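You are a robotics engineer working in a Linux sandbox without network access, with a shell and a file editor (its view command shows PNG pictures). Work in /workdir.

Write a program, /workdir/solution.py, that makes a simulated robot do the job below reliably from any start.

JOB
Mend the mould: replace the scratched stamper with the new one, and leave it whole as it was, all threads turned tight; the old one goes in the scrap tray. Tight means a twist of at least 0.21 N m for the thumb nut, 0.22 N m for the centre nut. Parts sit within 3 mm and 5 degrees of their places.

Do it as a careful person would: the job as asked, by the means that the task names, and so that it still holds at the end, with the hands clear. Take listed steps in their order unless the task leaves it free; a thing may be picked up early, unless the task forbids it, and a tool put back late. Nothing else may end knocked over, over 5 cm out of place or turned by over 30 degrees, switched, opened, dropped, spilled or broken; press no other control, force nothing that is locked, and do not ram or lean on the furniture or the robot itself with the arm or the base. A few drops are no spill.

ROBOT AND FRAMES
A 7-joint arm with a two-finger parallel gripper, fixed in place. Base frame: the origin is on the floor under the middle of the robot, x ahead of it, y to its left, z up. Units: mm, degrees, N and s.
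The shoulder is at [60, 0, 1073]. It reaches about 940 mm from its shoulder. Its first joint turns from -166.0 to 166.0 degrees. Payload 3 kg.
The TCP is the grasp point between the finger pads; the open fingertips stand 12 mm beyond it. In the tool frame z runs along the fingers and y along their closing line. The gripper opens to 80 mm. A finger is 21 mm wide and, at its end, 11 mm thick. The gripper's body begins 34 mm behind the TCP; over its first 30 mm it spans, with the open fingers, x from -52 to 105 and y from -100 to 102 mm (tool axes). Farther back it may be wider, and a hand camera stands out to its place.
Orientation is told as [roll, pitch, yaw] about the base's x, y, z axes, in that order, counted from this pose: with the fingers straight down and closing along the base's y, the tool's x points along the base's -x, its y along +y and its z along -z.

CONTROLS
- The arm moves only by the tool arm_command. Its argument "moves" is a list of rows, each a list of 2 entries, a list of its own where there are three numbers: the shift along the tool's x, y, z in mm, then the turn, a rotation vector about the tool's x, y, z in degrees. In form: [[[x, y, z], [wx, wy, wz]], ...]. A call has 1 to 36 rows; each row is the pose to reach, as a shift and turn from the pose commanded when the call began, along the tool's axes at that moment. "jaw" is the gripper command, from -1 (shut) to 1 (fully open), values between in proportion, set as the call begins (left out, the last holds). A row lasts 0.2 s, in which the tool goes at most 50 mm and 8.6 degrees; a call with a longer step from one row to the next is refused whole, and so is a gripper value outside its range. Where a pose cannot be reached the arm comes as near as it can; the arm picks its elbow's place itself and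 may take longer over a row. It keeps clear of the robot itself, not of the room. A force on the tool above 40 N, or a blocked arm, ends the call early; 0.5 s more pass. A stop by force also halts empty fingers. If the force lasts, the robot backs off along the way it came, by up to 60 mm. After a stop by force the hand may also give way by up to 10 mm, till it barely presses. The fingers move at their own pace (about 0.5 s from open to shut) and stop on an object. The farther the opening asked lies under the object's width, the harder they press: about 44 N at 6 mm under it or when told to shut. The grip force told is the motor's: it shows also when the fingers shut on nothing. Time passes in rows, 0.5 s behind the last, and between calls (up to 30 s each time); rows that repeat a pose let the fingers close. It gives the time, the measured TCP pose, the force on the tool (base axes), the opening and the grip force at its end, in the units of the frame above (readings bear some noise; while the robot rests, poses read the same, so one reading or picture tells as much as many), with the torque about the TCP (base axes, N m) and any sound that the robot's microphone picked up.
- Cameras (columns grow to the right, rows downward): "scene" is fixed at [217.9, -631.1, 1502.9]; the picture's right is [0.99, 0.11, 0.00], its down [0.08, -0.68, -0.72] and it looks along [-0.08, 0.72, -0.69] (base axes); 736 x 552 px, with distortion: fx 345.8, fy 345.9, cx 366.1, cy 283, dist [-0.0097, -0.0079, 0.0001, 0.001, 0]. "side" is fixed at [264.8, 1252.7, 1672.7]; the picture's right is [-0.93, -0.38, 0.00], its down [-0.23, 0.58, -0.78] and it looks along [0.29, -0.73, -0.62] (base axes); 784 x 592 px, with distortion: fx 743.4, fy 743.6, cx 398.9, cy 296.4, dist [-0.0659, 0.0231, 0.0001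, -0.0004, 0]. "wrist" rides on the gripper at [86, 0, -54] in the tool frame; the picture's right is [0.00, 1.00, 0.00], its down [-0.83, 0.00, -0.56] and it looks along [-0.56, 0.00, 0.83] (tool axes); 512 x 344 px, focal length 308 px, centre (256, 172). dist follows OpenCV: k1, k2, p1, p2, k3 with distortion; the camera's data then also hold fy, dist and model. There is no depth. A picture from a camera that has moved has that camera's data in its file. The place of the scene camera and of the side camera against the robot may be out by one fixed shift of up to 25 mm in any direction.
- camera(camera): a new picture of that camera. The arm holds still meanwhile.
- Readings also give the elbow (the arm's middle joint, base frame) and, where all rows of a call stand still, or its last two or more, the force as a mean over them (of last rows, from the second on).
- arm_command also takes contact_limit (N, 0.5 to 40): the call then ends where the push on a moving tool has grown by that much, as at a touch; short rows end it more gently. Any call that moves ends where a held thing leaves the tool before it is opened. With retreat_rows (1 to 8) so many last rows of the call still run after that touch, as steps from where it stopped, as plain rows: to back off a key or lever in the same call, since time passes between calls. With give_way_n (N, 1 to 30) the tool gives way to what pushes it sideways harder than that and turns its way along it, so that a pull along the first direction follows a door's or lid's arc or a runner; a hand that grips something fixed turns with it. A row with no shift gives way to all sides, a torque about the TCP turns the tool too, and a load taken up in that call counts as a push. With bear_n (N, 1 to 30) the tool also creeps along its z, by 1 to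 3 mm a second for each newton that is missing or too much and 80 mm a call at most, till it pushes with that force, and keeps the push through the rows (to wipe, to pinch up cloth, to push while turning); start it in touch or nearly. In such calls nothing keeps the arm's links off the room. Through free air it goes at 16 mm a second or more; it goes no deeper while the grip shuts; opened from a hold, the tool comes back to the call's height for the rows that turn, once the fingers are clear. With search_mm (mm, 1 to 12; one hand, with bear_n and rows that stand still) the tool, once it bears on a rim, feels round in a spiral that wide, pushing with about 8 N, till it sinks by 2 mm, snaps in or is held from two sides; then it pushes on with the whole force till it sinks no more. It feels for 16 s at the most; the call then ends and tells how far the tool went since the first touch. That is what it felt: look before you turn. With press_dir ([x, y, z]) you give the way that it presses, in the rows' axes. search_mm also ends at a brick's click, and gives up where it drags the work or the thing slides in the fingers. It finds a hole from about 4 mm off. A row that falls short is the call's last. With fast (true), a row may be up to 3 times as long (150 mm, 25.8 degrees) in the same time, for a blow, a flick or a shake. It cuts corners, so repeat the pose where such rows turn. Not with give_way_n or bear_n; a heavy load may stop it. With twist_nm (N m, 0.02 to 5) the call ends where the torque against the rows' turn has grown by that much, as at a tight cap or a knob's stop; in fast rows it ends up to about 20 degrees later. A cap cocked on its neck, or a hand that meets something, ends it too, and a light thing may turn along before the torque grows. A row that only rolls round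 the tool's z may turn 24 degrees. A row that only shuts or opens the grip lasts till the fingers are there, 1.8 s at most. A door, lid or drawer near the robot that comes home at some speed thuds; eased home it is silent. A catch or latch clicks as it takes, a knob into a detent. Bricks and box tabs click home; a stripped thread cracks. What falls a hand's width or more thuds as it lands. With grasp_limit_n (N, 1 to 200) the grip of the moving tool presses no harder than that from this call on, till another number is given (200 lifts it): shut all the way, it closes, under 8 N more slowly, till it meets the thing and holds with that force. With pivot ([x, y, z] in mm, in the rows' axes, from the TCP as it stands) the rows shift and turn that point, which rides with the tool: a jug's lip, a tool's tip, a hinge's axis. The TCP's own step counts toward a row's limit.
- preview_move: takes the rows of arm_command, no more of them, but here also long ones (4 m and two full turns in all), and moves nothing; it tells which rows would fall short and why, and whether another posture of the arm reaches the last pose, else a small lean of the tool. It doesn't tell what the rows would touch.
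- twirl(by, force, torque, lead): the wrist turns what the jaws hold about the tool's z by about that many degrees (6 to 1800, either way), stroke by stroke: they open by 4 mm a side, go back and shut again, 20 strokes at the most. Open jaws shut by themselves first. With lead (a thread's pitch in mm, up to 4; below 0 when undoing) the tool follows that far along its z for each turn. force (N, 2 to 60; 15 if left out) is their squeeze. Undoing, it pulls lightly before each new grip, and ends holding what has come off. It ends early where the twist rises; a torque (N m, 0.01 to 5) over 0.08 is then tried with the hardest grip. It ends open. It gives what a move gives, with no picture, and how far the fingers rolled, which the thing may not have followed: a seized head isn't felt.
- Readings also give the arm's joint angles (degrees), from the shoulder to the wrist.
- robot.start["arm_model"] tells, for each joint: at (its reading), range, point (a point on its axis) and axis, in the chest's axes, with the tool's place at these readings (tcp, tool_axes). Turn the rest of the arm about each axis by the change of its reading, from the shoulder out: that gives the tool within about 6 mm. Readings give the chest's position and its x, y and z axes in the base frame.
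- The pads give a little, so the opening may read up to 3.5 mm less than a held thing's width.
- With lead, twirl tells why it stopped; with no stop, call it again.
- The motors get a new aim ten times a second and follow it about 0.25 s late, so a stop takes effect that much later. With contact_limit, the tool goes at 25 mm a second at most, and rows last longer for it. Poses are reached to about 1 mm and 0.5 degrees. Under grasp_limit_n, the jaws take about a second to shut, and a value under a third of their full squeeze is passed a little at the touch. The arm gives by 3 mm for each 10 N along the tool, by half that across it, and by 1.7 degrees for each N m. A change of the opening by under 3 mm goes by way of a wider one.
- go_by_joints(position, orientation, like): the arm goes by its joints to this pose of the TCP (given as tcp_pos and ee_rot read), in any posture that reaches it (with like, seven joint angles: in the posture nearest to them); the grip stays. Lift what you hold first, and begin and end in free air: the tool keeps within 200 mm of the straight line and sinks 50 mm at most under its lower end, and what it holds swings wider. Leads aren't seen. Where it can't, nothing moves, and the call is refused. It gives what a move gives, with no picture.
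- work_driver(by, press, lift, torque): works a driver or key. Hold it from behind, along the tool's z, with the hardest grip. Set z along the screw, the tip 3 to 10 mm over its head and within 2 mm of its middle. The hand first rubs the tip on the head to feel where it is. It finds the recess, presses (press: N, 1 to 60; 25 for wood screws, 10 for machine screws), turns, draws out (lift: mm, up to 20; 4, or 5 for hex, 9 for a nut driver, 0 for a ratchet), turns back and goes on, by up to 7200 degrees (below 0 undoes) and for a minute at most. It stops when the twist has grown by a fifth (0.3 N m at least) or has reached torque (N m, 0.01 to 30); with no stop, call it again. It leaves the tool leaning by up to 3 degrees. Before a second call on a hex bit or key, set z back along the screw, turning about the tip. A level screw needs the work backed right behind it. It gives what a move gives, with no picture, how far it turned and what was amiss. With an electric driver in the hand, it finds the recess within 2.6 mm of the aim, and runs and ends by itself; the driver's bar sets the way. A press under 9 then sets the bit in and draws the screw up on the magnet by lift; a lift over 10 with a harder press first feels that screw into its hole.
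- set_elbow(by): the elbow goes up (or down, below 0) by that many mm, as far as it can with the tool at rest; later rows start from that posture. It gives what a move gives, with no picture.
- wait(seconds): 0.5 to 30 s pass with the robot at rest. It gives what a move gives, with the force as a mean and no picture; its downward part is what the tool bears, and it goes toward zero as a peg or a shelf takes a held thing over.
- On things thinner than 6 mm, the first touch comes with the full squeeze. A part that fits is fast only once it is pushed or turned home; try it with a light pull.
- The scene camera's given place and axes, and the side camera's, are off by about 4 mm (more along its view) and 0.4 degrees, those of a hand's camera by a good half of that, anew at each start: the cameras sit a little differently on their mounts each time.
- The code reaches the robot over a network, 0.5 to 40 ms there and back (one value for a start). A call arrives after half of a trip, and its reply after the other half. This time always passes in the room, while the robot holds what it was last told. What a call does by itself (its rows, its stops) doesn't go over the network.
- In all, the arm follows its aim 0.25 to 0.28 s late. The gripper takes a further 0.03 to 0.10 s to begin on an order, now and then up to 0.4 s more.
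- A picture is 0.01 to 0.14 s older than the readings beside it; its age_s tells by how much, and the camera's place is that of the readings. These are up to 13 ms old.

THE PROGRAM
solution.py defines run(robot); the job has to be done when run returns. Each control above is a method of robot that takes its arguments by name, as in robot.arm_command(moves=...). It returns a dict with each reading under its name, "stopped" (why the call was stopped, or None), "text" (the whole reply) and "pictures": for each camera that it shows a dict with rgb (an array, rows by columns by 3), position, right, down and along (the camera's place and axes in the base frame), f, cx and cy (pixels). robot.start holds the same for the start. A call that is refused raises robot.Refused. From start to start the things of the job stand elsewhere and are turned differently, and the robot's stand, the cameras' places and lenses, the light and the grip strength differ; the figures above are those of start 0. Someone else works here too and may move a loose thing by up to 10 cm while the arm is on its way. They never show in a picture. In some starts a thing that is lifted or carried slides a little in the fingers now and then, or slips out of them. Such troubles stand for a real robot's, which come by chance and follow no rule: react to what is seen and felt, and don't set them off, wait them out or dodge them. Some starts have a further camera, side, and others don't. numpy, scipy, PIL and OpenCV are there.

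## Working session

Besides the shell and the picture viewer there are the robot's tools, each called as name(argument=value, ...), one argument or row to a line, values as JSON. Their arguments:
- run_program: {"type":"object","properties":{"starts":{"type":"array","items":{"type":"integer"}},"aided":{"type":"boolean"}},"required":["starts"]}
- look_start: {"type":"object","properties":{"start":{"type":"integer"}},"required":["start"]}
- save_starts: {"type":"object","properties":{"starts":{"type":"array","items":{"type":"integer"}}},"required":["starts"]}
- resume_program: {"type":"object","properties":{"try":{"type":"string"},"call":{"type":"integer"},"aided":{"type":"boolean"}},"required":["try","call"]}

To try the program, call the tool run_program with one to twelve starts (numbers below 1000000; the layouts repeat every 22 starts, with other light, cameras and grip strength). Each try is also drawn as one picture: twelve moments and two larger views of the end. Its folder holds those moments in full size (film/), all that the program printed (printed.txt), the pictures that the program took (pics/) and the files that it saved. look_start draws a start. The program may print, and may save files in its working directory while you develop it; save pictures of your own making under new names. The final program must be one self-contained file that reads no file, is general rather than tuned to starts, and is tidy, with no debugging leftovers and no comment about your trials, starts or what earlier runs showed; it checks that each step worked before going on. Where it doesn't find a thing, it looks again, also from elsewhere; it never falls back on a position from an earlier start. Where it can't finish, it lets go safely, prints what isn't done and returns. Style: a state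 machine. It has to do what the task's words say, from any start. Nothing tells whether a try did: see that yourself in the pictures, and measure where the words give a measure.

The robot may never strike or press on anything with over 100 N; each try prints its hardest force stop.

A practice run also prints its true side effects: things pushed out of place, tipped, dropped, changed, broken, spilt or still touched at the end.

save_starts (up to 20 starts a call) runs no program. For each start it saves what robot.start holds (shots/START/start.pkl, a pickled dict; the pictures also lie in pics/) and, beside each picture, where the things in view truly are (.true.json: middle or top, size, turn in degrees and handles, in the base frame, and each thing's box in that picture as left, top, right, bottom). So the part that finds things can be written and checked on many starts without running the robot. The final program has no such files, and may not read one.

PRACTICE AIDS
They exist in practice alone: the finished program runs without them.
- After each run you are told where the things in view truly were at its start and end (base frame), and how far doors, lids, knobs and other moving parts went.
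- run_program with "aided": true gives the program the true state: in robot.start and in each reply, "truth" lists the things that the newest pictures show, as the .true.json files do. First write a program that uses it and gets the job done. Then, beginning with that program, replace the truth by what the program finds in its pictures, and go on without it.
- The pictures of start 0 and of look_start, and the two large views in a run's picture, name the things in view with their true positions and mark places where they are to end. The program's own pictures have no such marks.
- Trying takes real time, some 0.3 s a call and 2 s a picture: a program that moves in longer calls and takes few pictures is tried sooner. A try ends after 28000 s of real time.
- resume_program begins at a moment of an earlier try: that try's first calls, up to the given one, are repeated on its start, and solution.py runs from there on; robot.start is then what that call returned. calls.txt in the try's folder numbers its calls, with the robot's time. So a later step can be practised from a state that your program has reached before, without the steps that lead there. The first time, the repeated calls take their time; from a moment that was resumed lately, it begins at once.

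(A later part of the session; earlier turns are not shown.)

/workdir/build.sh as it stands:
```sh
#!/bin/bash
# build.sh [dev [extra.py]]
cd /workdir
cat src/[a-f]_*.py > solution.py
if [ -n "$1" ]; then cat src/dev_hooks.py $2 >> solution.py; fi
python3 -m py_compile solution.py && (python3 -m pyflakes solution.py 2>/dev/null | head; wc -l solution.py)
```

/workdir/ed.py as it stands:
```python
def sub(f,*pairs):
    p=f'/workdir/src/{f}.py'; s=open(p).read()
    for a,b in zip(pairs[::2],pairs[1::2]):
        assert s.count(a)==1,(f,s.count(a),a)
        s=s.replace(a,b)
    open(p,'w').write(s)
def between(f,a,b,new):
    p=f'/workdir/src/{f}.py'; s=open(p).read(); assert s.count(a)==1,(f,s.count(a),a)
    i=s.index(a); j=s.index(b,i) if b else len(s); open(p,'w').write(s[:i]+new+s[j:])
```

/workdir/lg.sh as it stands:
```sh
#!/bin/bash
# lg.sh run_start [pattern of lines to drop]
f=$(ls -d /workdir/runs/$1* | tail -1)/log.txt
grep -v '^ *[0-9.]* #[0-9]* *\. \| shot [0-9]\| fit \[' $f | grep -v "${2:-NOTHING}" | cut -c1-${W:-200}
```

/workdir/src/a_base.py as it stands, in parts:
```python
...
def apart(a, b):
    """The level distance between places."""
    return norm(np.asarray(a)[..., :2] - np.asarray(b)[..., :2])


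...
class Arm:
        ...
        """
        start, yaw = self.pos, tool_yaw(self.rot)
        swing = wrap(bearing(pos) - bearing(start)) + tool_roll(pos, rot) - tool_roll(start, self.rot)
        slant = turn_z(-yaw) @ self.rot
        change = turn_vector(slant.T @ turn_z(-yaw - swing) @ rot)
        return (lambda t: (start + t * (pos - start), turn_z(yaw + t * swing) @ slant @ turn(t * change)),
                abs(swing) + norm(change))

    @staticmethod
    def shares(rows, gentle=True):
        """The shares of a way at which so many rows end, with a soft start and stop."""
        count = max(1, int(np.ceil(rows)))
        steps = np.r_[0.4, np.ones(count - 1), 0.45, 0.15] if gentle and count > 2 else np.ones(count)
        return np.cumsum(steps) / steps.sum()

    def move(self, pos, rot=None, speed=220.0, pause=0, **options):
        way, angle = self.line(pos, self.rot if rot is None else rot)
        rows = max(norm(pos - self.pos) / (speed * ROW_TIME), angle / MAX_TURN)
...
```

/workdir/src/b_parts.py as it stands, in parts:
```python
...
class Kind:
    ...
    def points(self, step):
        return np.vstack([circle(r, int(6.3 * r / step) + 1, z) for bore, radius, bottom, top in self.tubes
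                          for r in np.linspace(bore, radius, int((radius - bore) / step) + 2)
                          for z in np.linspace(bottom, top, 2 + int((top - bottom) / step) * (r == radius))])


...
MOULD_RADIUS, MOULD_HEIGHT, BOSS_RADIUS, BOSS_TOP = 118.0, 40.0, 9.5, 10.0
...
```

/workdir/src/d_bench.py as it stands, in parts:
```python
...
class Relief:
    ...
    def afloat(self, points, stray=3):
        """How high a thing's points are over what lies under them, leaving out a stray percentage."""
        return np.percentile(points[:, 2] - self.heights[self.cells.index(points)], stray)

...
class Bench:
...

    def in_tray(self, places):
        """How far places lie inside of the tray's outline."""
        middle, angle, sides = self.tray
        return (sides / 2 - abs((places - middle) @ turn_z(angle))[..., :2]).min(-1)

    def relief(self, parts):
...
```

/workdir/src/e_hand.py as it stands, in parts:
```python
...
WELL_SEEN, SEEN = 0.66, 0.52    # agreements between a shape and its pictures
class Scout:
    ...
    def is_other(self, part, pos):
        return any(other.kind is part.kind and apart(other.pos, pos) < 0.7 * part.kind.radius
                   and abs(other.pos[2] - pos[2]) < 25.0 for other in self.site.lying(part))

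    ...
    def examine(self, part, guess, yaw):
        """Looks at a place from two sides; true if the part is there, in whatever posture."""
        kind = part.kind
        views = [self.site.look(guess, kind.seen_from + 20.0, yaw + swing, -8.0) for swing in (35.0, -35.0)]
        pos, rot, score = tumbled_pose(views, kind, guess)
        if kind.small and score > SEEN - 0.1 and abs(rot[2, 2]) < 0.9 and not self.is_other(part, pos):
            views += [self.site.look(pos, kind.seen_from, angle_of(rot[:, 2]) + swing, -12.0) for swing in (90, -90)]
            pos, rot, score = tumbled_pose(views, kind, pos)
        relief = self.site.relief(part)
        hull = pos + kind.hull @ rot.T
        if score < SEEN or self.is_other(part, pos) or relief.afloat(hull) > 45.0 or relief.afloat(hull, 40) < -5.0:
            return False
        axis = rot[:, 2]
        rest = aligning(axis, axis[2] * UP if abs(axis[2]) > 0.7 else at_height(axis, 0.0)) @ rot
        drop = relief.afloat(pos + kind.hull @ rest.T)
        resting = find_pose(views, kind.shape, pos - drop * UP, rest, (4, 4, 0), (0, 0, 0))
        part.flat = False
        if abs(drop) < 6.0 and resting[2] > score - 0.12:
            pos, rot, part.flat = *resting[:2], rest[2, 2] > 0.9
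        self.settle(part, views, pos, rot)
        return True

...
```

```bash
cd /workdir; python3 - <<'E'
from ed import *
sub('d_bench','''    def in_tray(self, places):''','''    def in_mould(self, points):
        """How deep points lie in the mould's body."""
        return np.minimum(MOULD_RADIUS - apart(points, self.face), self.face[2] - points[:, 2])

    def in_tray(self, places):''')
sub('e_hand','''        relief = self.site.relief(part)
        hull = pos + kind.hull @ rot.T
        if score < SEEN or self.is_other(part, pos) or relief.afloat(hull) > 45.0 or relief.afloat(hull, 40) < -5.0:
            return False
''','''        relief = self.site.relief(part)
        if score < SEEN or self.is_other(part, pos) or not self.can_lie(relief, kind, pos + kind.hull @ rot.T):
            return False
''','''    @staticmethod
    def settle(''','''    def can_lie(self, relief, kind, hull):
        """Whether a part can be like this: neither in the air nor sunk in something."""
        return (relief.afloat(hull) < (22.0 if kind.small else 45.0) and relief.afloat(hull, 40) > -5.0
                and self.site.bench.in_mould(hull).max() < 5.0)

    @staticmethod
    def settle(''')
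E
./build.sh dev; cat sh.py; grep -n 'shot\|fit \[' runs/025_start1/log.txt | awk '$3>=254 || 1' | sed -n '/#254/,/#267/p' | cut -c1-150 | head -70
```

```text
2149 solution.py
# sh.py cols scale run:idx[:x,y,half] ...
from lib import *
cols,sc=int(sys.argv[1]),float(sys.argv[2]); ims=[]
for a in sys.argv[3:]:
    run,idx=a.split(':')[:2]
    for i in map(int,idx.split(',')):
        v,T=rview(run,i); im=v.picture['rgb'][...,::-1].copy()
        if a.count(':')>1: im=im[40:300,126:386]
        im=cv2.resize(im,None,fx=sc,fy=sc,interpolation=cv2.INTER_CUBIC if sc>1 else cv2.INTER_AREA)
        cv2.putText(im,f'{run[4:]}:{i}',(4,16),0,0.5,(0,255,255),1); ims.append(im)
while len(ims)%cols: ims.append(ims[0]*0)
cv2.imwrite('/tmp/a.png',np.vstack([np.hstack(ims[r:r+cols]) for r in range(0,len(ims),cols)]))
519: 449.0 #254   shot 57
524: 451.3 #256    shot 58
526: 454.1 #258    shot 59
527: 454.1 #258    fit [  8.4   1.5 -18.8] tilt 7.3 score 0.70
528: 454.1 #258    fit [  8.3   1.5 -19.2] tilt 5.5 score 0.70
529: 454.1 #258    fit [-3.4 12.6 -6.7] tilt 69.6 score 0.66
530: 454.1 #258    fit [ 12.2  13.9 -17.1] tilt 83.6 score 0.53
531: 454.1 #258    fit [ 10.    1.8 -15.9] tilt 55.3 score 0.53
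532: 454.1 #258    fit [ -9.2  14.6 -17.9] tilt 74.6 score 0.65
533: 454.1 #258    fit [-2.  12.1 -6.4] tilt 70.2 score 0.66
534: 454.1 #258    fit [ 12.4  12.9 -14.1] tilt 82.1 score 0.58
535: 454.1 #258    fit [ 10.    1.7 -15.6] tilt 56.6 score 0.52
536: 454.1 #258    fit [-13.   12.9  -6. ] tilt 81.2 score 0.40
537: 454.1 #258    fit [  8.5   1.7 -18.6] tilt 11.8 score 0.70
538: 454.1 #258    fit [  8.3   1.6 -19.6] tilt 4.9 score 0.72
539: 454.1 #258    fit [  8.4   1.6 -19.8] tilt 6.8 score 0.72
540: 454.1 #258    fit [ 5.8 10.7 -2.1] tilt 71.5 score 0.67
541: 454.1 #258    fit [  8.8   1.2 -17.5] tilt 13.9 score 0.65
542: 454.1 #258    fit [  8.9   1.2 -17.5] tilt 14.8 score 0.69
543: 454.1 #258    fit [-0.1 10.7 -1.3] tilt 72.3 score 0.65
544: 454.1 #258    fit [  8.9   1.2 -17.3] tilt 14.1 score 0.67
545: 454.1 #258    fit [  8.5   1.6 -18.5] tilt 11.8 score 0.71
546: 454.1 #258    fit [  8.5   1.8 -20.5] tilt 4.9 score 0.72
550: 460.3 #260    shot 60
552: 463.2 #262    shot 61
553: 463.2 #262    fit [  5.4  -1.1 -10.7] tilt 17.8 score 0.45
554: 463.2 #262    fit [ 6.8  1.1 -7.9] tilt 40.7 score 0.44
555: 463.2 #262    fit [-13.8  13.   -6.3] tilt 67.3 score 0.73
556: 463.2 #262    fit [13.1 -1.8  1.1] tilt 86.5 score 0.47
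557: 463.2 #262    fit [-12.2   7.6  -9.1] tilt 81.3 score 0.41
558: 463.2 #262    fit [-13.8  13.1  -6.3] tilt 67.3 score 0.72
559: 463.2 #262    fit [-13.7  13.1  -6.4] tilt 67.3 score 0.72
560: 463.2 #262    fit [11.5 -2.  -2.3] tilt 85.7 score 0.40
561: 463.2 #262    fit [-11.6   3.4   2.9] tilt 84.9 score 0.43
562: 463.2 #262    fit [-15.6  18.1 -18. ] tilt 75.5 score 0.89
564: 469.8 #264    shot 62
566: 475.4 #266    shot 63
567: 475.4 #266    fit [ 14.5 -13.9  14.1] tilt 34.7 score 0.32
568: 475.4 #266    fit [ 14.2 -13.8  14.6] tilt 37.2 score 0.31
569: 475.4 #266    fit [-4.3 -1.7 13.6] tilt 80.7 score 0.56
570: 475.4 #266    fit [ 13.1 -11.9  16.8] tilt 89.6 score 0.30
571: 475.4 #266    fit [  3.7 -11.1   9.5] tilt 82.9 score 0.34
572: 475.4 #266    fit [-2.5 -2.6 12.3] tilt 89.2 score 0.44
573: 475.4 #266    fit [-1.4 -3.2 15.2] tilt 83.1 score 0.57
574: 475.4 #266    fit [ 13.1 -12.2  17.6] tilt 90.0 score 0.33
575: 475.4 #266    fit [-13.1   5.7   1.2] tilt 80.0 score 0.31
576: 475.4 #266    fit [-6.1 -0.6 13.3] tilt 79.9 score 0.57
577: 475.4 #266    fit [ 6.  -4.6 -4.3] tilt 86.8 score 0.50
578: 475.4 #266    fit [  9.5 -12.7  -2.1] tilt 64.5 score 0.26
579: 475.4 #266    fit [-13.9   5.4   9.7] tilt 71.2 score 0.52
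580: 475.4 #266    fit [-2.8 -2.6 13.1] tilt 81.3 score 0.54
581: 475.4 #266    fit [ 14.5 -13.8  19.2] tilt 48.6 score 0.29
582: 475.4 #266    fit [-14.3   8.8  -5.9] tilt 86.5 score 0.43
583: 475.4 #266    fit [-1.7 -3.4 13. ] tilt 82.0 score 0.52
584: 475.4 #266    fit [  6.1 -12.6  10.7] tilt 80.0 score 0.31
585: 475.4 #266    fit [ 13.3 -12.7  12.6] tilt 81.7 score 0.43
586: 475.4 #266    fit [-13.7   6.1   0.9] tilt 81.2 score 0.32
590: 486.6 #268    shot 64
592: 489.4 #270    shot 65
593: 489.4 #270    fit [ 5.2  2.5 -2.8] tilt 31.6 score 0.43
594: 489.4 #270    fit [ 3.4  2.9 -0.8] tilt 38.3 score 0.46
595: 489.4 #270    fit [ 4.7  3.7 -6.7] tilt 75.9 score 0.44
596: 489.4 #270    fit [ 4.3 -0.3 -5.6] tilt 49.1 score 0.35
597: 489.4 #270    fit [ 3.5  1.4 -8.1] tilt 76.1 score 0.47
598: 489.4 #270    fit [ 3.7  1.2 -8.4] tilt 76.5 score 0.45
599: 489.4 #270    fit [ 4.7  3.7 -6.6] tilt 76.0 score 0.44
600: 489.4 #270    fit [ 0.6 -3.7  6.2] tilt 45.8 score 0.38
601: 489.4 #270    fit [ 4.9  0.9 -9.3] tilt 77.2 score 0.47
602: 489.4 #270    fit [ 4.5  0.6 -9. ] tilt 76.1 score 0.45
603: 489.4 #270    fit [ 0.8 -1.1 -2. ] tilt 65.7 score 0.46
```

run_program(
  starts=[6,9,21,4,2,15,18,11],
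  aided=true,
)

```text
start 6: the program ran to its end; ended at 1322 s after 716 calls; force stops 0; side effects: none; picture: runs/026_start6/film.png
truly, at the start (base frame, mm): stamper middle [496.0, 336.0, 746.0], turned 138.0 degrees; clamp ring middle [568.0, 550.0, 786.0], turned -90.0 degrees; thick washer middle [672.0, 550.0, 795.0], turned -90.0 degrees; thick washer middle [516.0, 640.0, 795.0], turned -90.0 degrees; thick washer middle [516.0, 460.0, 795.0], turned -90.0 degrees; thumb nut middle [672.0, 550.0, 807.0], turned -90.0 degrees; thumb nut middle [516.0, 640.0, 807.0], turned -90.0 degrees; thumb nut middle [516.0, 460.0, 807.0], turned -90.0 degrees; centre nut middle [568.0, 550.0, 801.0], turned -90.0 degrees; scratched stamper middle [568.0, 550.0, 786.0], turned -90.0 degrees; scrap tray top [770.0, 285.0, 744.0], turned -90.0 degrees
truly, at the end (base frame, mm): stamper middle [568.0, 550.0, 786.0], turned 138.0 degrees; clamp ring middle [568.0, 550.0, 786.0], turned -90.0 degrees; thick washer middle [671.0, 550.0, 795.0], turned -90.0 degrees; thick washer middle [516.0, 640.0, 795.0], turned -90.0 degrees; thick washer middle [515.0, 460.0, 795.0], turned -45.0 degrees; thumb nut middle [627.0, 325.0, 764.0], turned 148.0 degrees; thumb nut middle [624.0, 323.0, 748.0], turned 137.0 degrees; thumb nut middle [721.0, 107.0, 748.0], turned 136.0 degrees; centre nut middle [568.0, 550.0, 801.0], turned -39.0 degrees; scratched stamper middle [769.0, 283.0, 750.0], turned -90.0 degrees; scrap tray top [770.0, 285.0, 744.0], turned -90.0 degrees; scrap tray middle [770.0, 285.0, 751.0], turned -90.0 degrees
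UNSCREW_THUMB_NUTS: the part has slipped out of the fingers
FIT_RING: the part has slipped out of the fingers
SCREW_ON_THUMB_NUTS: the part has slipped out of the fingers
Not done from SCREW_ON_THUMB_NUTS on: the thumb nut 1 was not found.

start 9: the program ran to its end; ended at 1317 s after 749 calls; force stops 0; side effects: none; picture: runs/026_start9/film.png
truly, at the start (base frame, mm): stamper middle [380.0, 264.0, 746.0], turned 171.0 degrees; clamp ring middle [468.0, 550.0, 786.0], turned -90.0 degrees; thick washer middle [572.0, 550.0, 795.0], turned -90.0 degrees; thick washer middle [416.0, 640.0, 795.0], turned -90.0 degrees; thick washer middle [416.0, 460.0, 795.0], turned -90.0 degrees; thumb nut middle [572.0, 550.0, 807.0], turned -90.0 degrees; thumb nut middle [416.0, 640.0, 807.0], turned -90.0 degrees; thumb nut middle [416.0, 460.0, 807.0], turned -90.0 degrees; centre nut middle [468.0, 550.0, 801.0], turned -90.0 degrees; scratched stamper middle [468.0, 550.0, 786.0], turned -90.0 degrees; scrap tray top [670.0, 285.0, 744.0], turned -90.0 degrees; scrap tray middle [670.0, 285.0, 751.0], turned -90.0 degrees
truly, at the end (base frame, mm): stamper middle [468.0, 550.0, 786.0], turned 171.0 degrees; clamp ring middle [468.0, 550.0, 786.0], turned -90.0 degrees; thick washer middle [572.0, 550.0, 795.0], turned -60.0 degrees; thick washer middle [416.0, 641.0, 795.0], turned -90.0 degrees; thick washer middle [416.0, 460.0, 795.0], turned -105.0 degrees; thumb nut middle [572.0, 550.0, 807.0], turned -134.0 degrees; thumb nut middle [416.0, 640.0, 807.0], turned -126.0 degrees; thumb nut middle [416.0, 460.0, 807.0], turned -117.0 degrees; centre nut middle [468.0, 550.0, 801.0], turned -44.0 degrees; scratched stamper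 middle [672.0, 284.0, 750.0], turned -120.0 degrees; scrap tray top [670.0, 285.0, 744.0], turned -90.0 degrees; leaflet middle [820.0, 652.0, 873.0], turned -105.0 degrees; scrap tray middle [670.0, 285.0, 751.0], turned -90.0 degrees
The mould is mended.

start 21: the program ran to its end; ended at 1369 s after 779 calls; force stops 0; side effects: none; picture: runs/026_start21/film.png
truly, at the start (base frame, mm): stamper middle [616.0, 39.0, 746.0], turned 167.0 degrees; clamp ring middle [668.0, 350.0, 786.0], turned -90.0 degrees; thick washer middle [772.0, 350.0, 795.0], turned -90.0 degrees; thick washer middle [616.0, 440.0, 795.0], turned -90.0 degrees; thick washer middle [616.0, 260.0, 795.0], turned -90.0 degrees; thumb nut middle [772.0, 350.0, 807.0], turned -90.0 degrees; thumb nut middle [616.0, 440.0, 807.0], turned -90.0 degrees; thumb nut middle [616.0, 260.0, 807.0], turned -90.0 degrees; centre nut middle [668.0, 350.0, 801.0], turned -90.0 degrees; scratched stamper middle [668.0, 350.0, 786.0], turned -90.0 degrees; scrap tray top [870.0, 85.0, 744.0], turned -90.0 degrees
truly, at the end (base frame, mm): stamper middle [668.0, 350.0, 786.0], turned -178.0 degrees; clamp ring middle [669.0, 350.0, 786.0], turned -90.0 degrees; thick washer middle [772.0, 350.0, 795.0], turned -105.0 degrees; thick washer middle [616.0, 440.0, 795.0], turned -149.0 degrees; thick washer middle [616.0, 260.0, 795.0], turned -97.0 degrees; thumb nut middle [772.0, 350.0, 807.0], turned 165.0 degrees; thumb nut middle [616.0, 440.0, 807.0], turned 87.0 degrees; thumb nut middle [616.0, 260.0, 807.0], turned -160.0 degrees; centre nut middle [668.0, 350.0, 801.0], turned -34.0 degrees; scratched stamper middle [870.0, 86.0, 750.0], turned -120.0 degrees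; scrap tray top [870.0, 85.0, 744.0], turned -90.0 degrees; leaflet middle [1017.0, 448.0, 873.0], turned -73.0 degrees; scrap tray middle [870.0, 85.0, 751.0], turned -90.0 degrees
LIFT_WASHERS: the part has slipped out of the fingers
SCRAP_OLD_STAMPER: the part has slipped out of the fingers
SCREW_ON_THUMB_NUTS: the part has slipped out of the fingers
The mould is mended.

start 4: the program ran to its end; ended at 1328 s after 768 calls; force stops 0; side effects: none; picture: runs/026_start4/film.png
truly, at the start (base frame, mm): stamper middle [432.0, 129.0, 746.0], turned -24.0 degrees; clamp ring middle [518.0, 400.0, 786.0], turned -90.0 degrees; thick washer middle [622.0, 400.0, 795.0], turned -90.0 degrees; thick washer middle [466.0, 490.0, 795.0], turned -90.0 degrees; thick washer middle [466.0, 310.0, 795.0], turned -90.0 degrees; thumb nut middle [622.0, 400.0, 807.0], turned -90.0 degrees; thumb nut middle [466.0, 490.0, 807.0], turned -90.0 degrees; thumb nut middle [466.0, 310.0, 807.0], turned -90.0 degrees; centre nut middle [518.0, 400.0, 801.0], turned -90.0 degrees; scratched stamper middle [518.0, 400.0, 786.0], turned -90.0 degrees; scrap tray top [720.0, 135.0, 744.0], turned -90.0 degrees
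truly, at the end (base frame, mm): stamper middle [518.0, 400.0, 786.0], turned -9.0 degrees; clamp ring middle [518.0, 400.0, 786.0], turned -90.0 degrees; thick washer middle [622.0, 399.0, 795.0], turned -93.0 degrees; thick washer middle [466.0, 490.0, 795.0], turned -90.0 degrees; thick washer middle [466.0, 310.0, 795.0], turned -45.0 degrees; thumb nut middle [622.0, 400.0, 807.0], turned -143.0 degrees; thumb nut middle [466.0, 490.0, 807.0], turned -144.0 degrees; thumb nut middle [466.0, 310.0, 807.0], turned -131.0 degrees; centre nut middle [518.0, 400.0, 801.0], turned 123.0 degrees; scratched stamper middle [717.0, 135.0, 750.0], turned -120.0 degrees; scrap tray top [720.0, 135.0, 744.0], turned -90.0 degrees; leaflet middle [799.0, 519.0, 873.0], turned -97.0 degrees; scrap tray middle [720.0, 135.0, 751.0], turned -90.0 degrees
UNSCREW_THUMB_NUTS: the part has slipped out of the fingers
The mould is mended.

start 2: the program ran to its end; ended at 1358 s after 789 calls; force stops 0; side effects: none; picture: runs/026_start2/film.png
truly, at the start (base frame, mm): stamper middle [470.0, 220.0, 746.0], turned 46.0 degrees; clamp ring middle [568.0, 450.0, 786.0], turned -90.0 degrees; thick washer middle [672.0, 450.0, 795.0], turned -90.0 degrees; thick washer middle [516.0, 540.0, 795.0], turned -90.0 degrees; thick washer middle [516.0, 360.0, 795.0], turned -90.0 degrees; thumb nut middle [672.0, 450.0, 807.0], turned -90.0 degrees; thumb nut middle [516.0, 540.0, 807.0], turned -90.0 degrees; thumb nut middle [516.0, 360.0, 807.0], turned -90.0 degrees; centre nut middle [568.0, 450.0, 801.0], turned -90.0 degrees; scratched stamper middle [568.0, 450.0, 786.0], turned -90.0 degrees; scrap tray top [770.0, 185.0, 744.0], turned -90.0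 degrees
truly, at the end (base frame, mm): stamper middle [568.0, 450.0, 786.0], turned 46.0 degrees; clamp ring middle [568.0, 450.0, 786.0], turned -90.0 degrees; thick washer middle [671.0, 450.0, 795.0], turned -75.0 degrees; thick washer middle [516.0, 540.0, 795.0], turned -75.0 degrees; thick washer middle [516.0, 360.0, 795.0], turned -75.0 degrees; thumb nut middle [672.0, 450.0, 807.0], turned -85.0 degrees; thumb nut middle [516.0, 540.0, 807.0], turned 58.0 degrees; thumb nut middle [516.0, 360.0, 807.0], turned -157.0 degrees; centre nut middle [568.0, 450.0, 801.0], turned -82.0 degrees; scratched stamper middle [769.0, 185.0, 750.0], turned -90.0 degrees; scrap tray top [770.0, 185.0, 744.0], turned -90.0 degrees; leaflet middle [853.0, 563.0, 873.0], turned -78.0 degrees; scrap tray middle [770.0, 185.0, 751.0], turned -90.0 degrees
The mould is mended.

start 15: the program ran to its end; ended at 1560 s after 904 calls; force stops 3, the hardest at 40 N; side effects: none; picture: runs/026_start15/film.png
truly, at the start (base frame, mm): stamper middle [543.0, 84.0, 746.0], turned -99.0 degrees; clamp ring middle [618.0, 350.0, 786.0], turned -90.0 degrees; thick washer middle [722.0, 350.0, 795.0], turned -90.0 degrees; thick washer middle [566.0, 440.0, 795.0], turned -90.0 degrees; thick washer middle [566.0, 260.0, 795.0], turned -90.0 degrees; thumb nut middle [722.0, 350.0, 807.0], turned -90.0 degrees; thumb nut middle [566.0, 440.0, 807.0], turned -90.0 degrees; thumb nut middle [566.0, 260.0, 807.0], turned -90.0 degrees; centre nut middle [618.0, 350.0, 801.0], turned -90.0 degrees; scratched stamper middle [618.0, 350.0, 786.0], turned -90.0 degrees; scrap tray top [820.0, 85.0, 744.0], turned -90.0 degrees
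truly, at the end (base frame, mm): stamper middle [619.0, 350.0, 786.0], turned -94.0 degrees; clamp ring middle [618.0, 350.0, 786.0], turned -90.0 degrees; thick washer middle [722.0, 349.0, 795.0], turned -89.0 degrees; thick washer middle [566.0, 440.0, 795.0], turned -90.0 degrees; thick washer middle [566.0, 260.0, 795.0], turned -90.0 degrees; thumb nut middle [722.0, 350.0, 807.0], turned -160.0 degrees; thumb nut middle [566.0, 440.0, 807.0], turned 125.0 degrees; thumb nut middle [566.0, 260.0, 807.0], turned 24.0 degrees; centre nut middle [618.0, 350.0, 801.0], turned -43.0 degrees; scratched stamper middle [819.0, 85.0, 750.0], turned -105.0 degrees; scrap tray top [820.0, 85.0, 744.0], turned -90.0 degrees; leaflet middle [912.0, 491.0, 873.0], turned -93.0 degrees; scrap tray middle [820.0, 85.0, 751.0], turned -90.0 degrees
UNSCREW_THUMB_NUTS: the part has slipped out of the fingers
UNSCREW_THUMB_NUTS: the arm was stopped: stopped in row 4: the force on the tool passed its limit at 40 N (the readings are from after the stop); the commanded pose is now the measured one
UNSCREW_THUMB_NUTS: the arm was stopped: stopped in row 13: the force on the tool passed its limit at 40 N (the readings are from after the stop); the commanded pose is now the measured one
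UNSCREW_THUMB_NUTS: the arm was stopped: stopped in row 11: the force on the tool passed its limit at 40 N (the readings are from after the stop); the commanded pose is now the measured one
UNSCREW_THUMB_NUTS: the part has slipped out of the fingers
LIFT_RING: the part has slipped out of the fingers
FIT_NEW_STAMPER: the new stamper cannot be put down there
The mould is mended.

start 18: the program ran to its end; ended at 1538 s after 873 calls; force stops 0; side effects: none; picture: runs/026_start18/film.png
truly, at the start (base frame, mm): stamper middle [554.0, 161.0, 746.0], turned -113.0 degrees; clamp ring middle [618.0, 400.0, 786.0], turned -90.0 degrees; thick washer middle [722.0, 400.0, 795.0], turned -90.0 degrees; thick washer middle [566.0, 490.0, 795.0], turned -90.0 degrees; thick washer middle [566.0, 310.0, 795.0], turned -90.0 degrees; thumb nut middle [722.0, 400.0, 807.0], turned -90.0 degrees; thumb nut middle [566.0, 490.0, 807.0], turned -90.0 degrees; thumb nut middle [566.0, 310.0, 807.0], turned -90.0 degrees; centre nut middle [618.0, 400.0, 801.0], turned -90.0 degrees; scratched stamper middle [618.0, 400.0, 786.0], turned -90.0 degrees; scrap tray top [820.0, 135.0, 744.0], turned -90.0 degrees
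truly, at the end (base frame, mm): stamper middle [618.0, 400.0, 786.0], turned -100.0 degrees; clamp ring middle [618.0, 400.0, 786.0], turned -90.0 degrees; thick washer middle [722.0, 400.0, 795.0], turned -90.0 degrees; thick washer middle [566.0, 490.0, 795.0], turned -105.0 degrees; thick washer middle [566.0, 309.0, 795.0], turned -74.0 degrees; thumb nut middle [722.0, 400.0, 807.0], turned -22.0 degrees; thumb nut middle [566.0, 490.0, 807.0], turned -61.0 degrees; thumb nut middle [566.0, 310.0, 807.0], turned -65.0 degrees; centre nut middle [618.0, 400.0, 801.0], turned -32.0 degrees; scratched stamper middle [819.0, 134.0, 750.0], turned -90.0 degrees; scrap tray top [820.0, 135.0, 744.0], turned -90.0 degrees; leaflet middle [926.0, 555.0, 873.0], turned -108.0 degrees; scrap tray middle [820.0, 135.0, 751.0], turned -90.0 degrees
FIT_NEW_STAMPER: the part has slipped out of the fingers
SCREW_ON_CENTRE_NUT: the part has slipped out of the fingers
The mould is mended.

start 11: the program ran to its end; ended at 1297 s after 743 calls; force stops 1, the hardest at 40 N; side effects: none; picture: runs/026_start11/film.png
truly, at the start (base frame, mm): stamper middle [500.0, 227.0, 746.0], turned -153.0 degrees; clamp ring middle [568.0, 450.0, 786.0], turned -90.0 degrees; thick washer middle [672.0, 450.0, 795.0], turned -90.0 degrees; thick washer middle [516.0, 540.0, 795.0], turned -90.0 degrees; thick washer middle [516.0, 360.0, 795.0], turned -90.0 degrees; thumb nut middle [672.0, 450.0, 807.0], turned -90.0 degrees; thumb nut middle [516.0, 540.0, 807.0], turned -90.0 degrees; thumb nut middle [516.0, 360.0, 807.0], turned -90.0 degrees; centre nut middle [568.0, 450.0, 801.0], turned -90.0 degrees; scratched stamper middle [568.0, 450.0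, 786.0], turned -90.0 degrees; scrap tray top [770.0, 185.0, 744.0], turned -90.0 degrees
truly, at the end (base frame, mm): stamper middle [568.0, 450.0, 786.0], turned -153.0 degrees; clamp ring middle [569.0, 450.0, 786.0], turned -90.0 degrees; thick washer middle [673.0, 450.0, 795.0], turned -105.0 degrees; thick washer middle [516.0, 541.0, 795.0], turned -120.0 degrees; thick washer middle [516.0, 359.0, 795.0], turned -125.0 degrees; thumb nut middle [672.0, 450.0, 807.0], turned 38.0 degrees; thumb nut middle [516.0, 540.0, 807.0], turned 69.0 degrees; thumb nut middle [516.0, 360.0, 807.0], turned -125.0 degrees; centre nut middle [568.0, 450.0, 801.0], turned -47.0 degrees; scratched stamper middle [770.0, 187.0, 750.0], turned -120.0 degrees; scrap tray top [770.0, 185.0, 744.0], turned -90.0 degrees; scrap tray middle [770.0, 185.0, 751.0], turned -90.0 degrees; leaflet middle [908.0, 606.0, 873.0], turned -96.0 degrees
UNSCREW_THUMB_NUTS: the arm was stopped: stopped in row 1: the force on the tool passed its limit at 40 N (the readings are from after the stop); the commanded pose is now the measured one
The mould is mended.
```

```bash
cd /workdir; W=190 ./lg.sh 026_start6 'ease\|draw_up' | sed -n '/screw_on_thumb_nuts/,$p' | head -70
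```

```text
1078.3 #606  > screw_on_thumb_nuts
1078.3 #606   > plan thumb nut 1
1078.3 #606   < plan Strokes(lean=20.0, least=np.float64(-60.0), most=np.float64(60.0)) 
1078.3 #606   > locate thumb nut 1
1081.1 #608   < locate None [612.4 251.5 747.6] tilt 0.0 yaw -15.0 flat True ERR [ 0.4  0.5 -0.4] true tilt 0 yaw 130.0
1081.1 #608   > fetch thumb nut 1 [671.5 550.3 806.6] .. (20.0)
1081.1 #608    > choose_grasp thumb nut 1 [671.5 550.3 806.6] .. (20.0)
1081.1 #608    < choose_grasp ([612.4 251.5 756. ] yaw60/20 42.0) 
1081.1 #608    > take thumb nut 1 [612.4 251.5 756. ] yaw60/20 42.0
1088.2 #612     > lift thumb nut 1
1090.4 #613      > measure_load
1090.4 #614      < measure_load _ thumb nut 1 in hand [ 4.5 -0.2  6.4] tilt 0.0 yaw -14.9 ERR [-1.5 -1.4  0.1] true tilt 0 yaw 130.0
1090.4 #614   > start_thread thumb nut 1 Strokes(lean=20.0, least=np.float64(-60.0), most=np.float64(60.0))
1090.4 #614    > hover thumb nut 1 yaw-258/20
1093.2 #615     !! hover Dropped the part has slipped out of the fingers
1093.2 #615  > free_hand
1096.5 #617  > screw_on_thumb_nuts
1096.5 #617   > plan thumb nut 1
1096.5 #617   < plan Strokes(lean=20.0, least=np.float64(-60.0), most=np.float64(60.0)) 
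1096.5 #617   > locate thumb nut 1
1099.7 #619    > guesses thumb nut 1 _
1099.7 #619    < guesses () 
1104.7 #621    > guesses thumb nut 1 _
1104.7 #621    < guesses ([691.4 520.3 761.6] [691.4 577.3 767.6]) 
1104.7 #621    > examine thumb nut 1 [691.4 520.3 761.6] -174.14
1108.7 #625    < examine False [646.5 423.6 809.4] tilt 0.5 yaw 9.4 flat False ERR [19.5 98.6 45.4] true tilt 0 yaw 148.0
1108.7 #625    > examine thumb nut 1 [691.4 577.3 767.6] -174.14
1135.2 #633    < examine False [646.5 423.6 809.4] tilt 0.5 yaw 9.4 flat False ERR [19.5 98.6 45.4] true tilt 0 yaw 148.0
1149.1 #635    > guesses thumb nut 1 _
1149.1 #635    < guesses ([603.1 327.  763.6]) 
1149.1 #635    > examine thumb nut 1 [603.1 327.  763.6] 47.61
1167.0 #643    < examine False [646.5 423.6 809.4] tilt 0.5 yaw 9.4 flat False ERR [19.5 98.6 45.4] true tilt 0 yaw 148.0
1174.0 #645    > guesses thumb nut 1 _
1174.0 #645    < guesses ([693.4 525.  761.6] [678.4 492.  787.6] [708.4 108.  763.6]) 
1174.0 #645    > examine thumb nut 1 [693.4 525.  761.6] 20.86
1179.8 #649    < examine False [646.5 423.6 809.4] tilt 0.5 yaw 9.4 flat False ERR [19.5 98.6 45.4] true tilt 0 yaw 148.0
1179.8 #649    > examine thumb nut 1 [678.4 492.  787.6] 20.86
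1190.1 #653    < examine False [646.5 423.6 809.4] tilt 0.5 yaw 9.4 flat False ERR [19.5 98.6 45.4] true tilt 0 yaw 148.0
1190.1 #653    > examine thumb nut 1 [708.4 108.  763.6] 20.86
1201.0 #657    < examine False [646.5 423.6 809.4] tilt 0.5 yaw 9.4 flat False ERR [19.5 98.6 45.4] true tilt 0 yaw 148.0
1205.5 #659    > guesses thumb nut 1 _
1205.5 #659    < guesses () 
1208.2 #661    > guesses thumb nut 1 _
1208.2 #661    < guesses ([694.5 522.8 761.6]) 
1210.3 #663    > guesses thumb nut 1 _
1210.3 #663    < guesses () 
1214.6 #665    > guesses thumb nut 1 _
1214.6 #665    < guesses () 
1218.0 #667    > guesses thumb nut 1 _
1218.0 #667    < guesses ([701.7 112.1 763.6] [641.7 337.1 747.6] [608.7 313.1 763.6]) 
1218.0 #667    > examine thumb nut 1 [701.7 112.1 763.6] 30.04
1223.8 #671    < examine False [646.5 423.6 809.4] tilt 0.5 yaw 9.4 flat False ERR [19.5 98.6 45.4] true tilt 0 yaw 148.0
1223.8 #671    > examine thumb nut 1 [641.7 337.1 747.6] 30.04
1230.1 #675    < examine False [646.5 423.6 809.4] tilt 0.5 yaw 9.4 flat False ERR [19.5 98.6 45.4] true tilt 0 yaw 148.0
1230.1 #675    > examine thumb nut 1 [608.7 313.1 763.6] 30.04
1236.4 #679    < examine False [646.5 423.6 809.4] tilt 0.5 yaw 9.4 flat False ERR [19.5 98.6 45.4] true tilt 0 yaw 148.0
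1239.8 #681    > guesses thumb nut 1 _
1239.8 #681    < guesses ([706.7 101.6 763.6]) 
1242.2 #683    > guesses thumb nut 1 _
1242.2 #683    < guesses ([641.8 344.4 747.6] [608.8 308.4 763.6] [608.8 314.4 763.6]) 
1242.2 #683    > examine thumb nut 1 [641.8 344.4 747.6] 3.48
1248.8 #687    < examine False [646.5 423.6 809.4] tilt 0.5 yaw 9.4 flat False ERR [19.5 98.6 45.4] true tilt 0 yaw 148.0
1248.8 #687    > examine thumb nut 1 [608.8 308.4 763.6] 3.48
1260.8 #691    < examine False [646.5 423.6 809.4] tilt 0.5 yaw 9.4 flat False ERR [19.5 98.6 45.4] true tilt 0 yaw 148.0
1265.7 #693    > guesses thumb nut 1 _
1265.7 #693    < guesses () 
1271.4 #695    > guesses thumb nut 1 _
1271.4 #695    < guesses () 
1276.0 #697    > guesses thumb nut 1 _
1276.0 #697    < guesses ([639.  303.9 747.6] [639.  297.9 747.6]) 
```

```bash
cd /workdir; grep -B14 -A12 -m1 'passed its limit' runs/026_start11/log.txt | cut -c1-260
```

```text
 265.2 #146     . 3 [0. 0. 0. 0. 0. 0.] {'jaw': 0.050000000000000044} -> [426.0, 626.4, 755.0] [0.1, 0.1, 174.9] F [0.23, -0.01, 0.15] m T [0.02, 0.0, -0.02] w 41.9 0.0 
 266.7 #147     . 5 [  0.   0. -25.   0.   0.   0.] {'contact_limit': 10.0} -> [426.8, 624.7, 778.0] [0.1, 0.1, 174.9] F [-0.6, -1.0, -0.8]  T [-0.01, 0.01, 0.0] w 41.9 0.0 
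 266.7 #147   > unscrew thumb nut 3
 266.7 #147    > plan thumb nut 3
 266.7 #147    < plan Strokes(lean=0.0, least=np.float64(-95.0), most=np.float64(185.0)) 
 267.6 #148    . 1 [ 0.   0.  -1.1 -0.   0.   0. ]  -> [426.8, 627.1, 779.3] [0.1, 0.1, 174.9] F [-0.1, -0.8, 0.7]  T [0.01, 0.06, 0.01] w 41.9 0.1 
 274.3 #149    . 31 [112.6 257.2 -57.1  -0.   -0.  231.6]  -> [516.8, 359.2, 836.8] [-0.2, 0.1, -56.7] F [0.1, -0.6, -0.5]  T [0.03, 0.0, 0.02] w 41.9 0.0 
 276.3 #150    . 7 [ 0.  -0.  24.4 -0.  -0.   0. ] {'contact_limit': 5.0} -> [515.9, 358.8, 812.0] [-0.1, 0.2, -56.5] F [0.3, 1.2, -0.3]  T [-0.01, 0.0, -0.01] w 41.9 0.1 
 277.6 #151    . 3 [0. 0. 0. 0. 0. 0.] {'jaw': -1.0, 'grasp_limit_n': 200} -> [517.1, 359.6, 811.7] [-0.1, 0.2, -56.5] F [1.44, 1.14, 0.11] m T [-0.03, 0.06, -0.02] w 29.0 41.9 
 280.9 #152    . 13 [   0.    0.   -1.   -0.   -0. -280.]  -> [514.7, 360.0, 813.5] [0.1, -0.2, -136.7] F [-0.4, 1.0, -1.1]  T [-0.12, 0.03, 0.03] w 29.0 42.4 
 282.2 #153    . 3 [0. 0. 0. 0. 0. 0.] {'jaw': 0.050000000000000044} -> [515.7, 360.3, 815.3] [0.1, -0.2, -136.7] F [0.09, 0.15, -0.29] m T [0.0, 0.01, -0.02] w 42.3 0.1 
 282.9 #154    . 1 [ 0.  -0.  -0.1 -0.   0.   0. ]  -> [515.7, 360.3, 815.3] [0.1, -0.2, -136.7] F [0.6, 0.3, 0.0]  T [0.02, 0.04, -0.01] w 42.3 0.0 
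 286.1 #155    . 13 [  0.   0.   0.   0.  -0. 280.]  -> [516.4, 359.3, 812.5] [0.1, 0.1, -57.0] F [0.4, 0.5, -0.3]  T [-0.02, 0.01, -0.01] w 42.3 0.0 
 286.8 #156    . 1 [ 0.  -0.  -0.2  0.  -0.  -0. ]  -> [516.2, 359.5, 812.4] [0.1, 0.0, -56.7] F [0.6, 0.0, -0.2]  T [-0.03, 0.02, -0.03] w 42.3 0.0 
 287.8 #157    . 3 [0. 0. 0. 0. 0. 0.] {'jaw': -1.0, 'grasp_limit_n': 200} -> [516.3, 359.4, 812.4] [0.0, 0.0, -56.7] F [0.2, -0.03, 0.66] m T [0.01, -0.05, 0.03] w 29.2 42.3 stopped in row 1: the force on the tool passed its limit at 40 N (the readings are fr
 287.8 #157    !! unscrew Trouble the arm was stopped: stopped in row 1: the force on the tool passed its limit at 40 N (the readings are from after the stop); the commanded pose is now the measured one
 287.8 #157  > free_hand
 289.0 #158   . 3 [0. 0. 0. 0. 0. 0.] {'jaw': 0.030000000000000027} -> [516.3, 359.4, 812.3] [0.0, 0.0, -56.7] F [0.18, -0.05, 0.09] m T [-0.01, -0.01, 0.03] w 41.1 0.0 
 290.9 #159   . 7 [  0.   0. -35.   0.   0.  -0.] {'contact_limit': 12.0} -> [515.5, 360.0, 848.5] [0.0, 0.0, -56.7] F [0.7, -0.1, 0.2]  T [0.02, -0.06, 0.0] w 41.1 0.0 
 290.9 #159  > unscrew_thumb_nuts
 290.9 #159   > unscrew thumb nut 3
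 290.9 #159    > plan thumb nut 3
 290.9 #159    < plan Strokes(lean=0.0, least=np.float64(-95.0), most=np.float64(185.0)) 
 291.8 #160    . 1 [-0.1 -0.  10.9  0.   0.   0. ]  -> [517.8, 358.5, 838.8] [0.0, 0.0, -56.7] F [0.0, 0.0, 0.3]  T [0.02, 0.0, -0.03] w 41.1 0.1 
 293.7 #161    . 7 [ 0.6 -0.3 25.1  0.   0.   0. ] {'contact_limit': 5.0} -> [517.3, 360.2, 812.6] [0.0, 0.0, -56.7] F [0.2, -0.2, 0.0]  T [0.03, 0.01, 0.01] w 41.1 0.0 
 295.0 #162    . 3 [0. 0. 0. 0. 0. 0.] {'jaw': -1.0, 'grasp_limit_n': 200} -> [517.7, 360.5, 812.8] [0.0, 0.0, -56.7] F [1.62, 1.13, 0.12] m T [-0.05, 0.06, 0.0] w 28.7 41.8 
 298.2 #163    . 13 [   0.    0.   -1.   -0.   -0. -280.]  -> [515.7, 360.5, 812.5] [-0.1, 0.1, -136.7] F [-2.1, -0.4, -0.5]  T [0.05, 0.01, 0.03] w 28.7 42.1 
```

```bash
cd /workdir; W=170 ./lg.sh 026_start15 'ease\|draw_up' | sed -n '/unscrew_thumb_nuts/,/lift_washers/p' | head -120
```

```text
  59.8 #28  > unscrew_thumb_nuts
  59.8 #28   > unscrew thumb nut 1
  59.8 #28    > plan thumb nut 1
  59.8 #28    < plan Strokes(lean=0.0, least=np.float64(-95.0), most=np.float64(185.0)) 
 124.2 #63    > comes_off
 125.5 #64    < comes_off False 
 135.8 #70    > comes_off
 137.0 #71    < comes_off False 
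 147.3 #77    > comes_off
 148.9 #78    < comes_off False 
 159.3 #84    > comes_off
 161.2 #85    < comes_off True 
 161.2 #85    > lift thumb nut 1
 162.3 #86     > measure_load
 162.3 #87     < measure_load _ thumb nut 1 in hand [-0.9 -0.3  5.3] tilt 0.0 yaw -0.0 ERR [-0.7 -0.1 -0.9] true tilt 0 yaw -89.0
 162.3 #87   > park_load
 162.3 #87    > choose_spot thumb nut 1
 162.3 #87    < choose_spot [650.2 -30.2 739.5] 
 169.3 #88    > measure_load
 169.3 #89    < measure_load _ thumb nut 1 in hand [-0.8 -0.2  5.3] tilt 0.0 yaw 150.0 ERR [ 1.1 -0.1 -1.3] true tilt 0 yaw 62.0
 169.3 #89    > is_bare _ [650.2 -30.2 739.5] 23.0
 169.3 #89    < is_bare True 
 169.3 #89    > lower [649.4 -30.  752.7] yaw3/0
 173.4 #91    < lower True 
 173.4 #91    > let_go
 176.2 #93   > unscrew thumb nut 2
 176.2 #93    > plan thumb nut 2
 176.2 #93    < plan Strokes(lean=0.0, least=np.float64(-95.0), most=np.float64(185.0)) 
 239.2 #128    > comes_off
 240.6 #129    < comes_off False 
 250.8 #135    > comes_off
 252.1 #136    < comes_off False 
 262.4 #142    > comes_off
 264.4 #143    < comes_off True 
 264.4 #143    > lift thumb nut 2
 265.5 #144  > free_hand
 268.7 #146  > unscrew_thumb_nuts
 268.7 #146   > locate thumb nut 2
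 274.7 #148    > guesses thumb nut 2 _
 274.7 #148    < guesses ([566.  439.9 818.5] [560.  436.9 818.5]) 
 274.7 #148    > examine thumb nut 2 [566.  439.9 818.5] 41.01
 279.6 #152    < examine True [566.4 439.8 813.8] tilt 0.4 yaw -0.0 flat False ERR [ 0.4 -0.2 -0.2] true tilt 0 yaw -5.0
 279.6 #152   < locate None [566.4 439.8 813.8] tilt 0.4 yaw -0.0 flat False ERR [ 0.4 -0.2 -0.2] true tilt 0 yaw -5.0
 279.6 #152   > unscrew thumb nut 2
 279.6 #152    > plan thumb nut 2
 279.6 #152    < plan Strokes(lean=0.0, least=np.float64(-95.0), most=np.float64(185.0)) 
 289.0 #157    !! unscrew Trouble the arm was stopped: stopped in row 4: the force on the tool passed its limit at 40 N (the readings are from after the stop); the comman
 289.0 #157  > free_hand
 292.0 #159  > unscrew_thumb_nuts
 292.0 #159   > locate thumb nut 2
 294.6 #161    > guesses thumb nut 2 _
 294.6 #161    < guesses ([563.3 436.9 818.5] [560.3 433.9 818.5]) 
 294.6 #161    > examine thumb nut 2 [563.3 436.9 818.5] 40.93
 299.4 #165    < examine True [568.4 441.4 806.5] tilt 0.0 yaw -0.1 flat True ERR [ 2.4  1.4 -7.5] true tilt 0 yaw -4.0
 299.4 #165   < locate None [568.4 441.4 806.5] tilt 0.0 yaw -0.1 flat True ERR [ 2.4  1.4 -7.5] true tilt 0 yaw -4.0
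 299.4 #165   > unscrew thumb nut 2
 299.4 #165    > plan thumb nut 2
 299.4 #165    < plan Strokes(lean=0.0, least=np.float64(-95.0), most=np.float64(185.0)) 
 351.5 #193    !! unscrew Trouble the arm was stopped: stopped in row 13: the force on the tool passed its limit at 40 N (the readings are from after the stop); the comma
 351.5 #193  > free_hand
 354.5 #195  > unscrew_thumb_nuts
 354.5 #195   > locate thumb nut 2
 359.9 #197   < locate None [568.6 440.6 810.3] tilt 0.0 yaw 0.0 flat True ERR [ 2.6  0.6 -3.7] true tilt 0 yaw -4.0
 359.9 #197   > unscrew thumb nut 2
 359.9 #197    > plan thumb nut 2
 359.9 #197    < plan Strokes(lean=0.0, least=np.float64(-95.0), most=np.float64(185.0)) 
 369.3 #201    !! unscrew Trouble the arm was stopped: stopped in row 11: the force on the tool passed its limit at 40 N (the readings are from after the stop); the comma
 369.3 #201  > free_hand
 372.6 #203  > unscrew_thumb_nuts
 372.6 #203   > locate thumb nut 2
 375.9 #205   < locate None [568.7 441.5 810.3] tilt 0.0 yaw 0.0 flat True ERR [ 2.7  1.5 -3.7] true tilt 0 yaw -4.0
 375.9 #205   > park thumb nut 2
 375.9 #205    > choose_spot thumb nut 2
 375.9 #205    < choose_spot [662.2 141.8 739.5] 
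 375.9 #205    > choose_grasp thumb nut 2 [662.2 141.8 747.5] ..
 375.9 #205    < choose_grasp ([568.7 441.5 815.8] yaw60/0 42.0) 
 375.9 #205    > take thumb nut 2 [568.7 441.5 815.8] yaw60/0 42.0
 381.2 #208     > lift thumb nut 2
 389.5 #216      > measure_load
 389.5 #217      < measure_load _ thumb nut 2 in hand [ 2.1 -0.2  0.9] tilt 0.1 yaw -0.0 ERR [0.6 0.1 0.2] true tilt 0 yaw -4.0
 389.5 #217    > park_load None
 389.5 #217     > choose_spot thumb nut 2
 389.5 #217     < choose_spot [662.2 141.8 739.5] 
 393.9 #218     > measure_load
 393.9 #219     < measure_load _ thumb nut 2 in hand [ 2.  -0.2  1. ] tilt 0.0 yaw -0.0 ERR [-0.8  0.8 -0.5] true tilt 0 yaw -4.0
 393.9 #219     > is_bare _ [662.2 141.8 739.5] 23.0
 393.9 #219     < is_bare True 
 393.9 #219     > lower [662.9 143.6 752.4] yaw60/0
 398.3 #221     < lower True 
 398.3 #221     > let_go
 401.1 #223   > unscrew thumb nut 3
 401.1 #223    > plan thumb nut 3
 401.1 #223    < plan Strokes(lean=0.0, least=np.float64(-95.0), most=np.float64(185.0)) 
 464.6 #258    > comes_off
 465.8 #259    < comes_off False 
 476.2 #265    > comes_off
 477.4 #266    < comes_off False 
 487.7 #272    > comes_off
 489.6 #273    < comes_off True 
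 489.6 #273    > lift thumb nut 3
 490.8 #274     > measure_load
 490.8 #275     < measure_load _ thumb nut 3 in hand [-0.4 -0.2  5.9] tilt 0.0 yaw 0.0 ERR [-0.  -0.3 -1.4] true tilt 0 yaw -10.0
 490.8 #275   > park_load
 490.8 #275    > choose_spot thumb nut 3
 490.8 #275    < choose_spot [578.2 -66.2 739.5] 
 495.0 #276    !! park_load Dropped the part has slipped out of the fingers
 495.0 #276  > free_hand
 498.3 #278  > unscrew_thumb_nuts
 498.3 #278   > locate thumb nut 3
 501.8 #280    > guesses thumb nut 3 _
 501.8 #280    < guesses ([569.  140.8 748.5] [641.  -24.2 763.5] [566.  137.8 748.5]) 
 501.8 #280    > examine thumb nut 3 [569.  140.8 748.5] 9.77
 506.7 #284    < examine True [570.7 142.5 748.5] tilt 0.0 yaw -0.2 flat True ERR [-0.3 -0.5 -0.5] true tilt 0 yaw -87.0
 506.7 #284   < locate None [570.7 142.5 748.5] tilt 0.0 yaw -0.2 flat True ERR [-0.3 -0.5 -0.5] true tilt 0 yaw -87.0
 506.7 #284   > park thumb nut 3
 506.7 #284    > choose_spot thumb nut 3
 506.7 #284    < choose_spot [574.2 -66.2 739.5] 
 506.7 #284    > choose_grasp thumb nut 3 [574.2 -66.2 747.5] ..
 506.7 #284    < choose_grasp ([570.7 142.5 754. ] yaw45/0 42.0) 
 506.7 #284    > take thumb nut 3 [570.7 142.5 754. ] yaw45/0 42.0
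```

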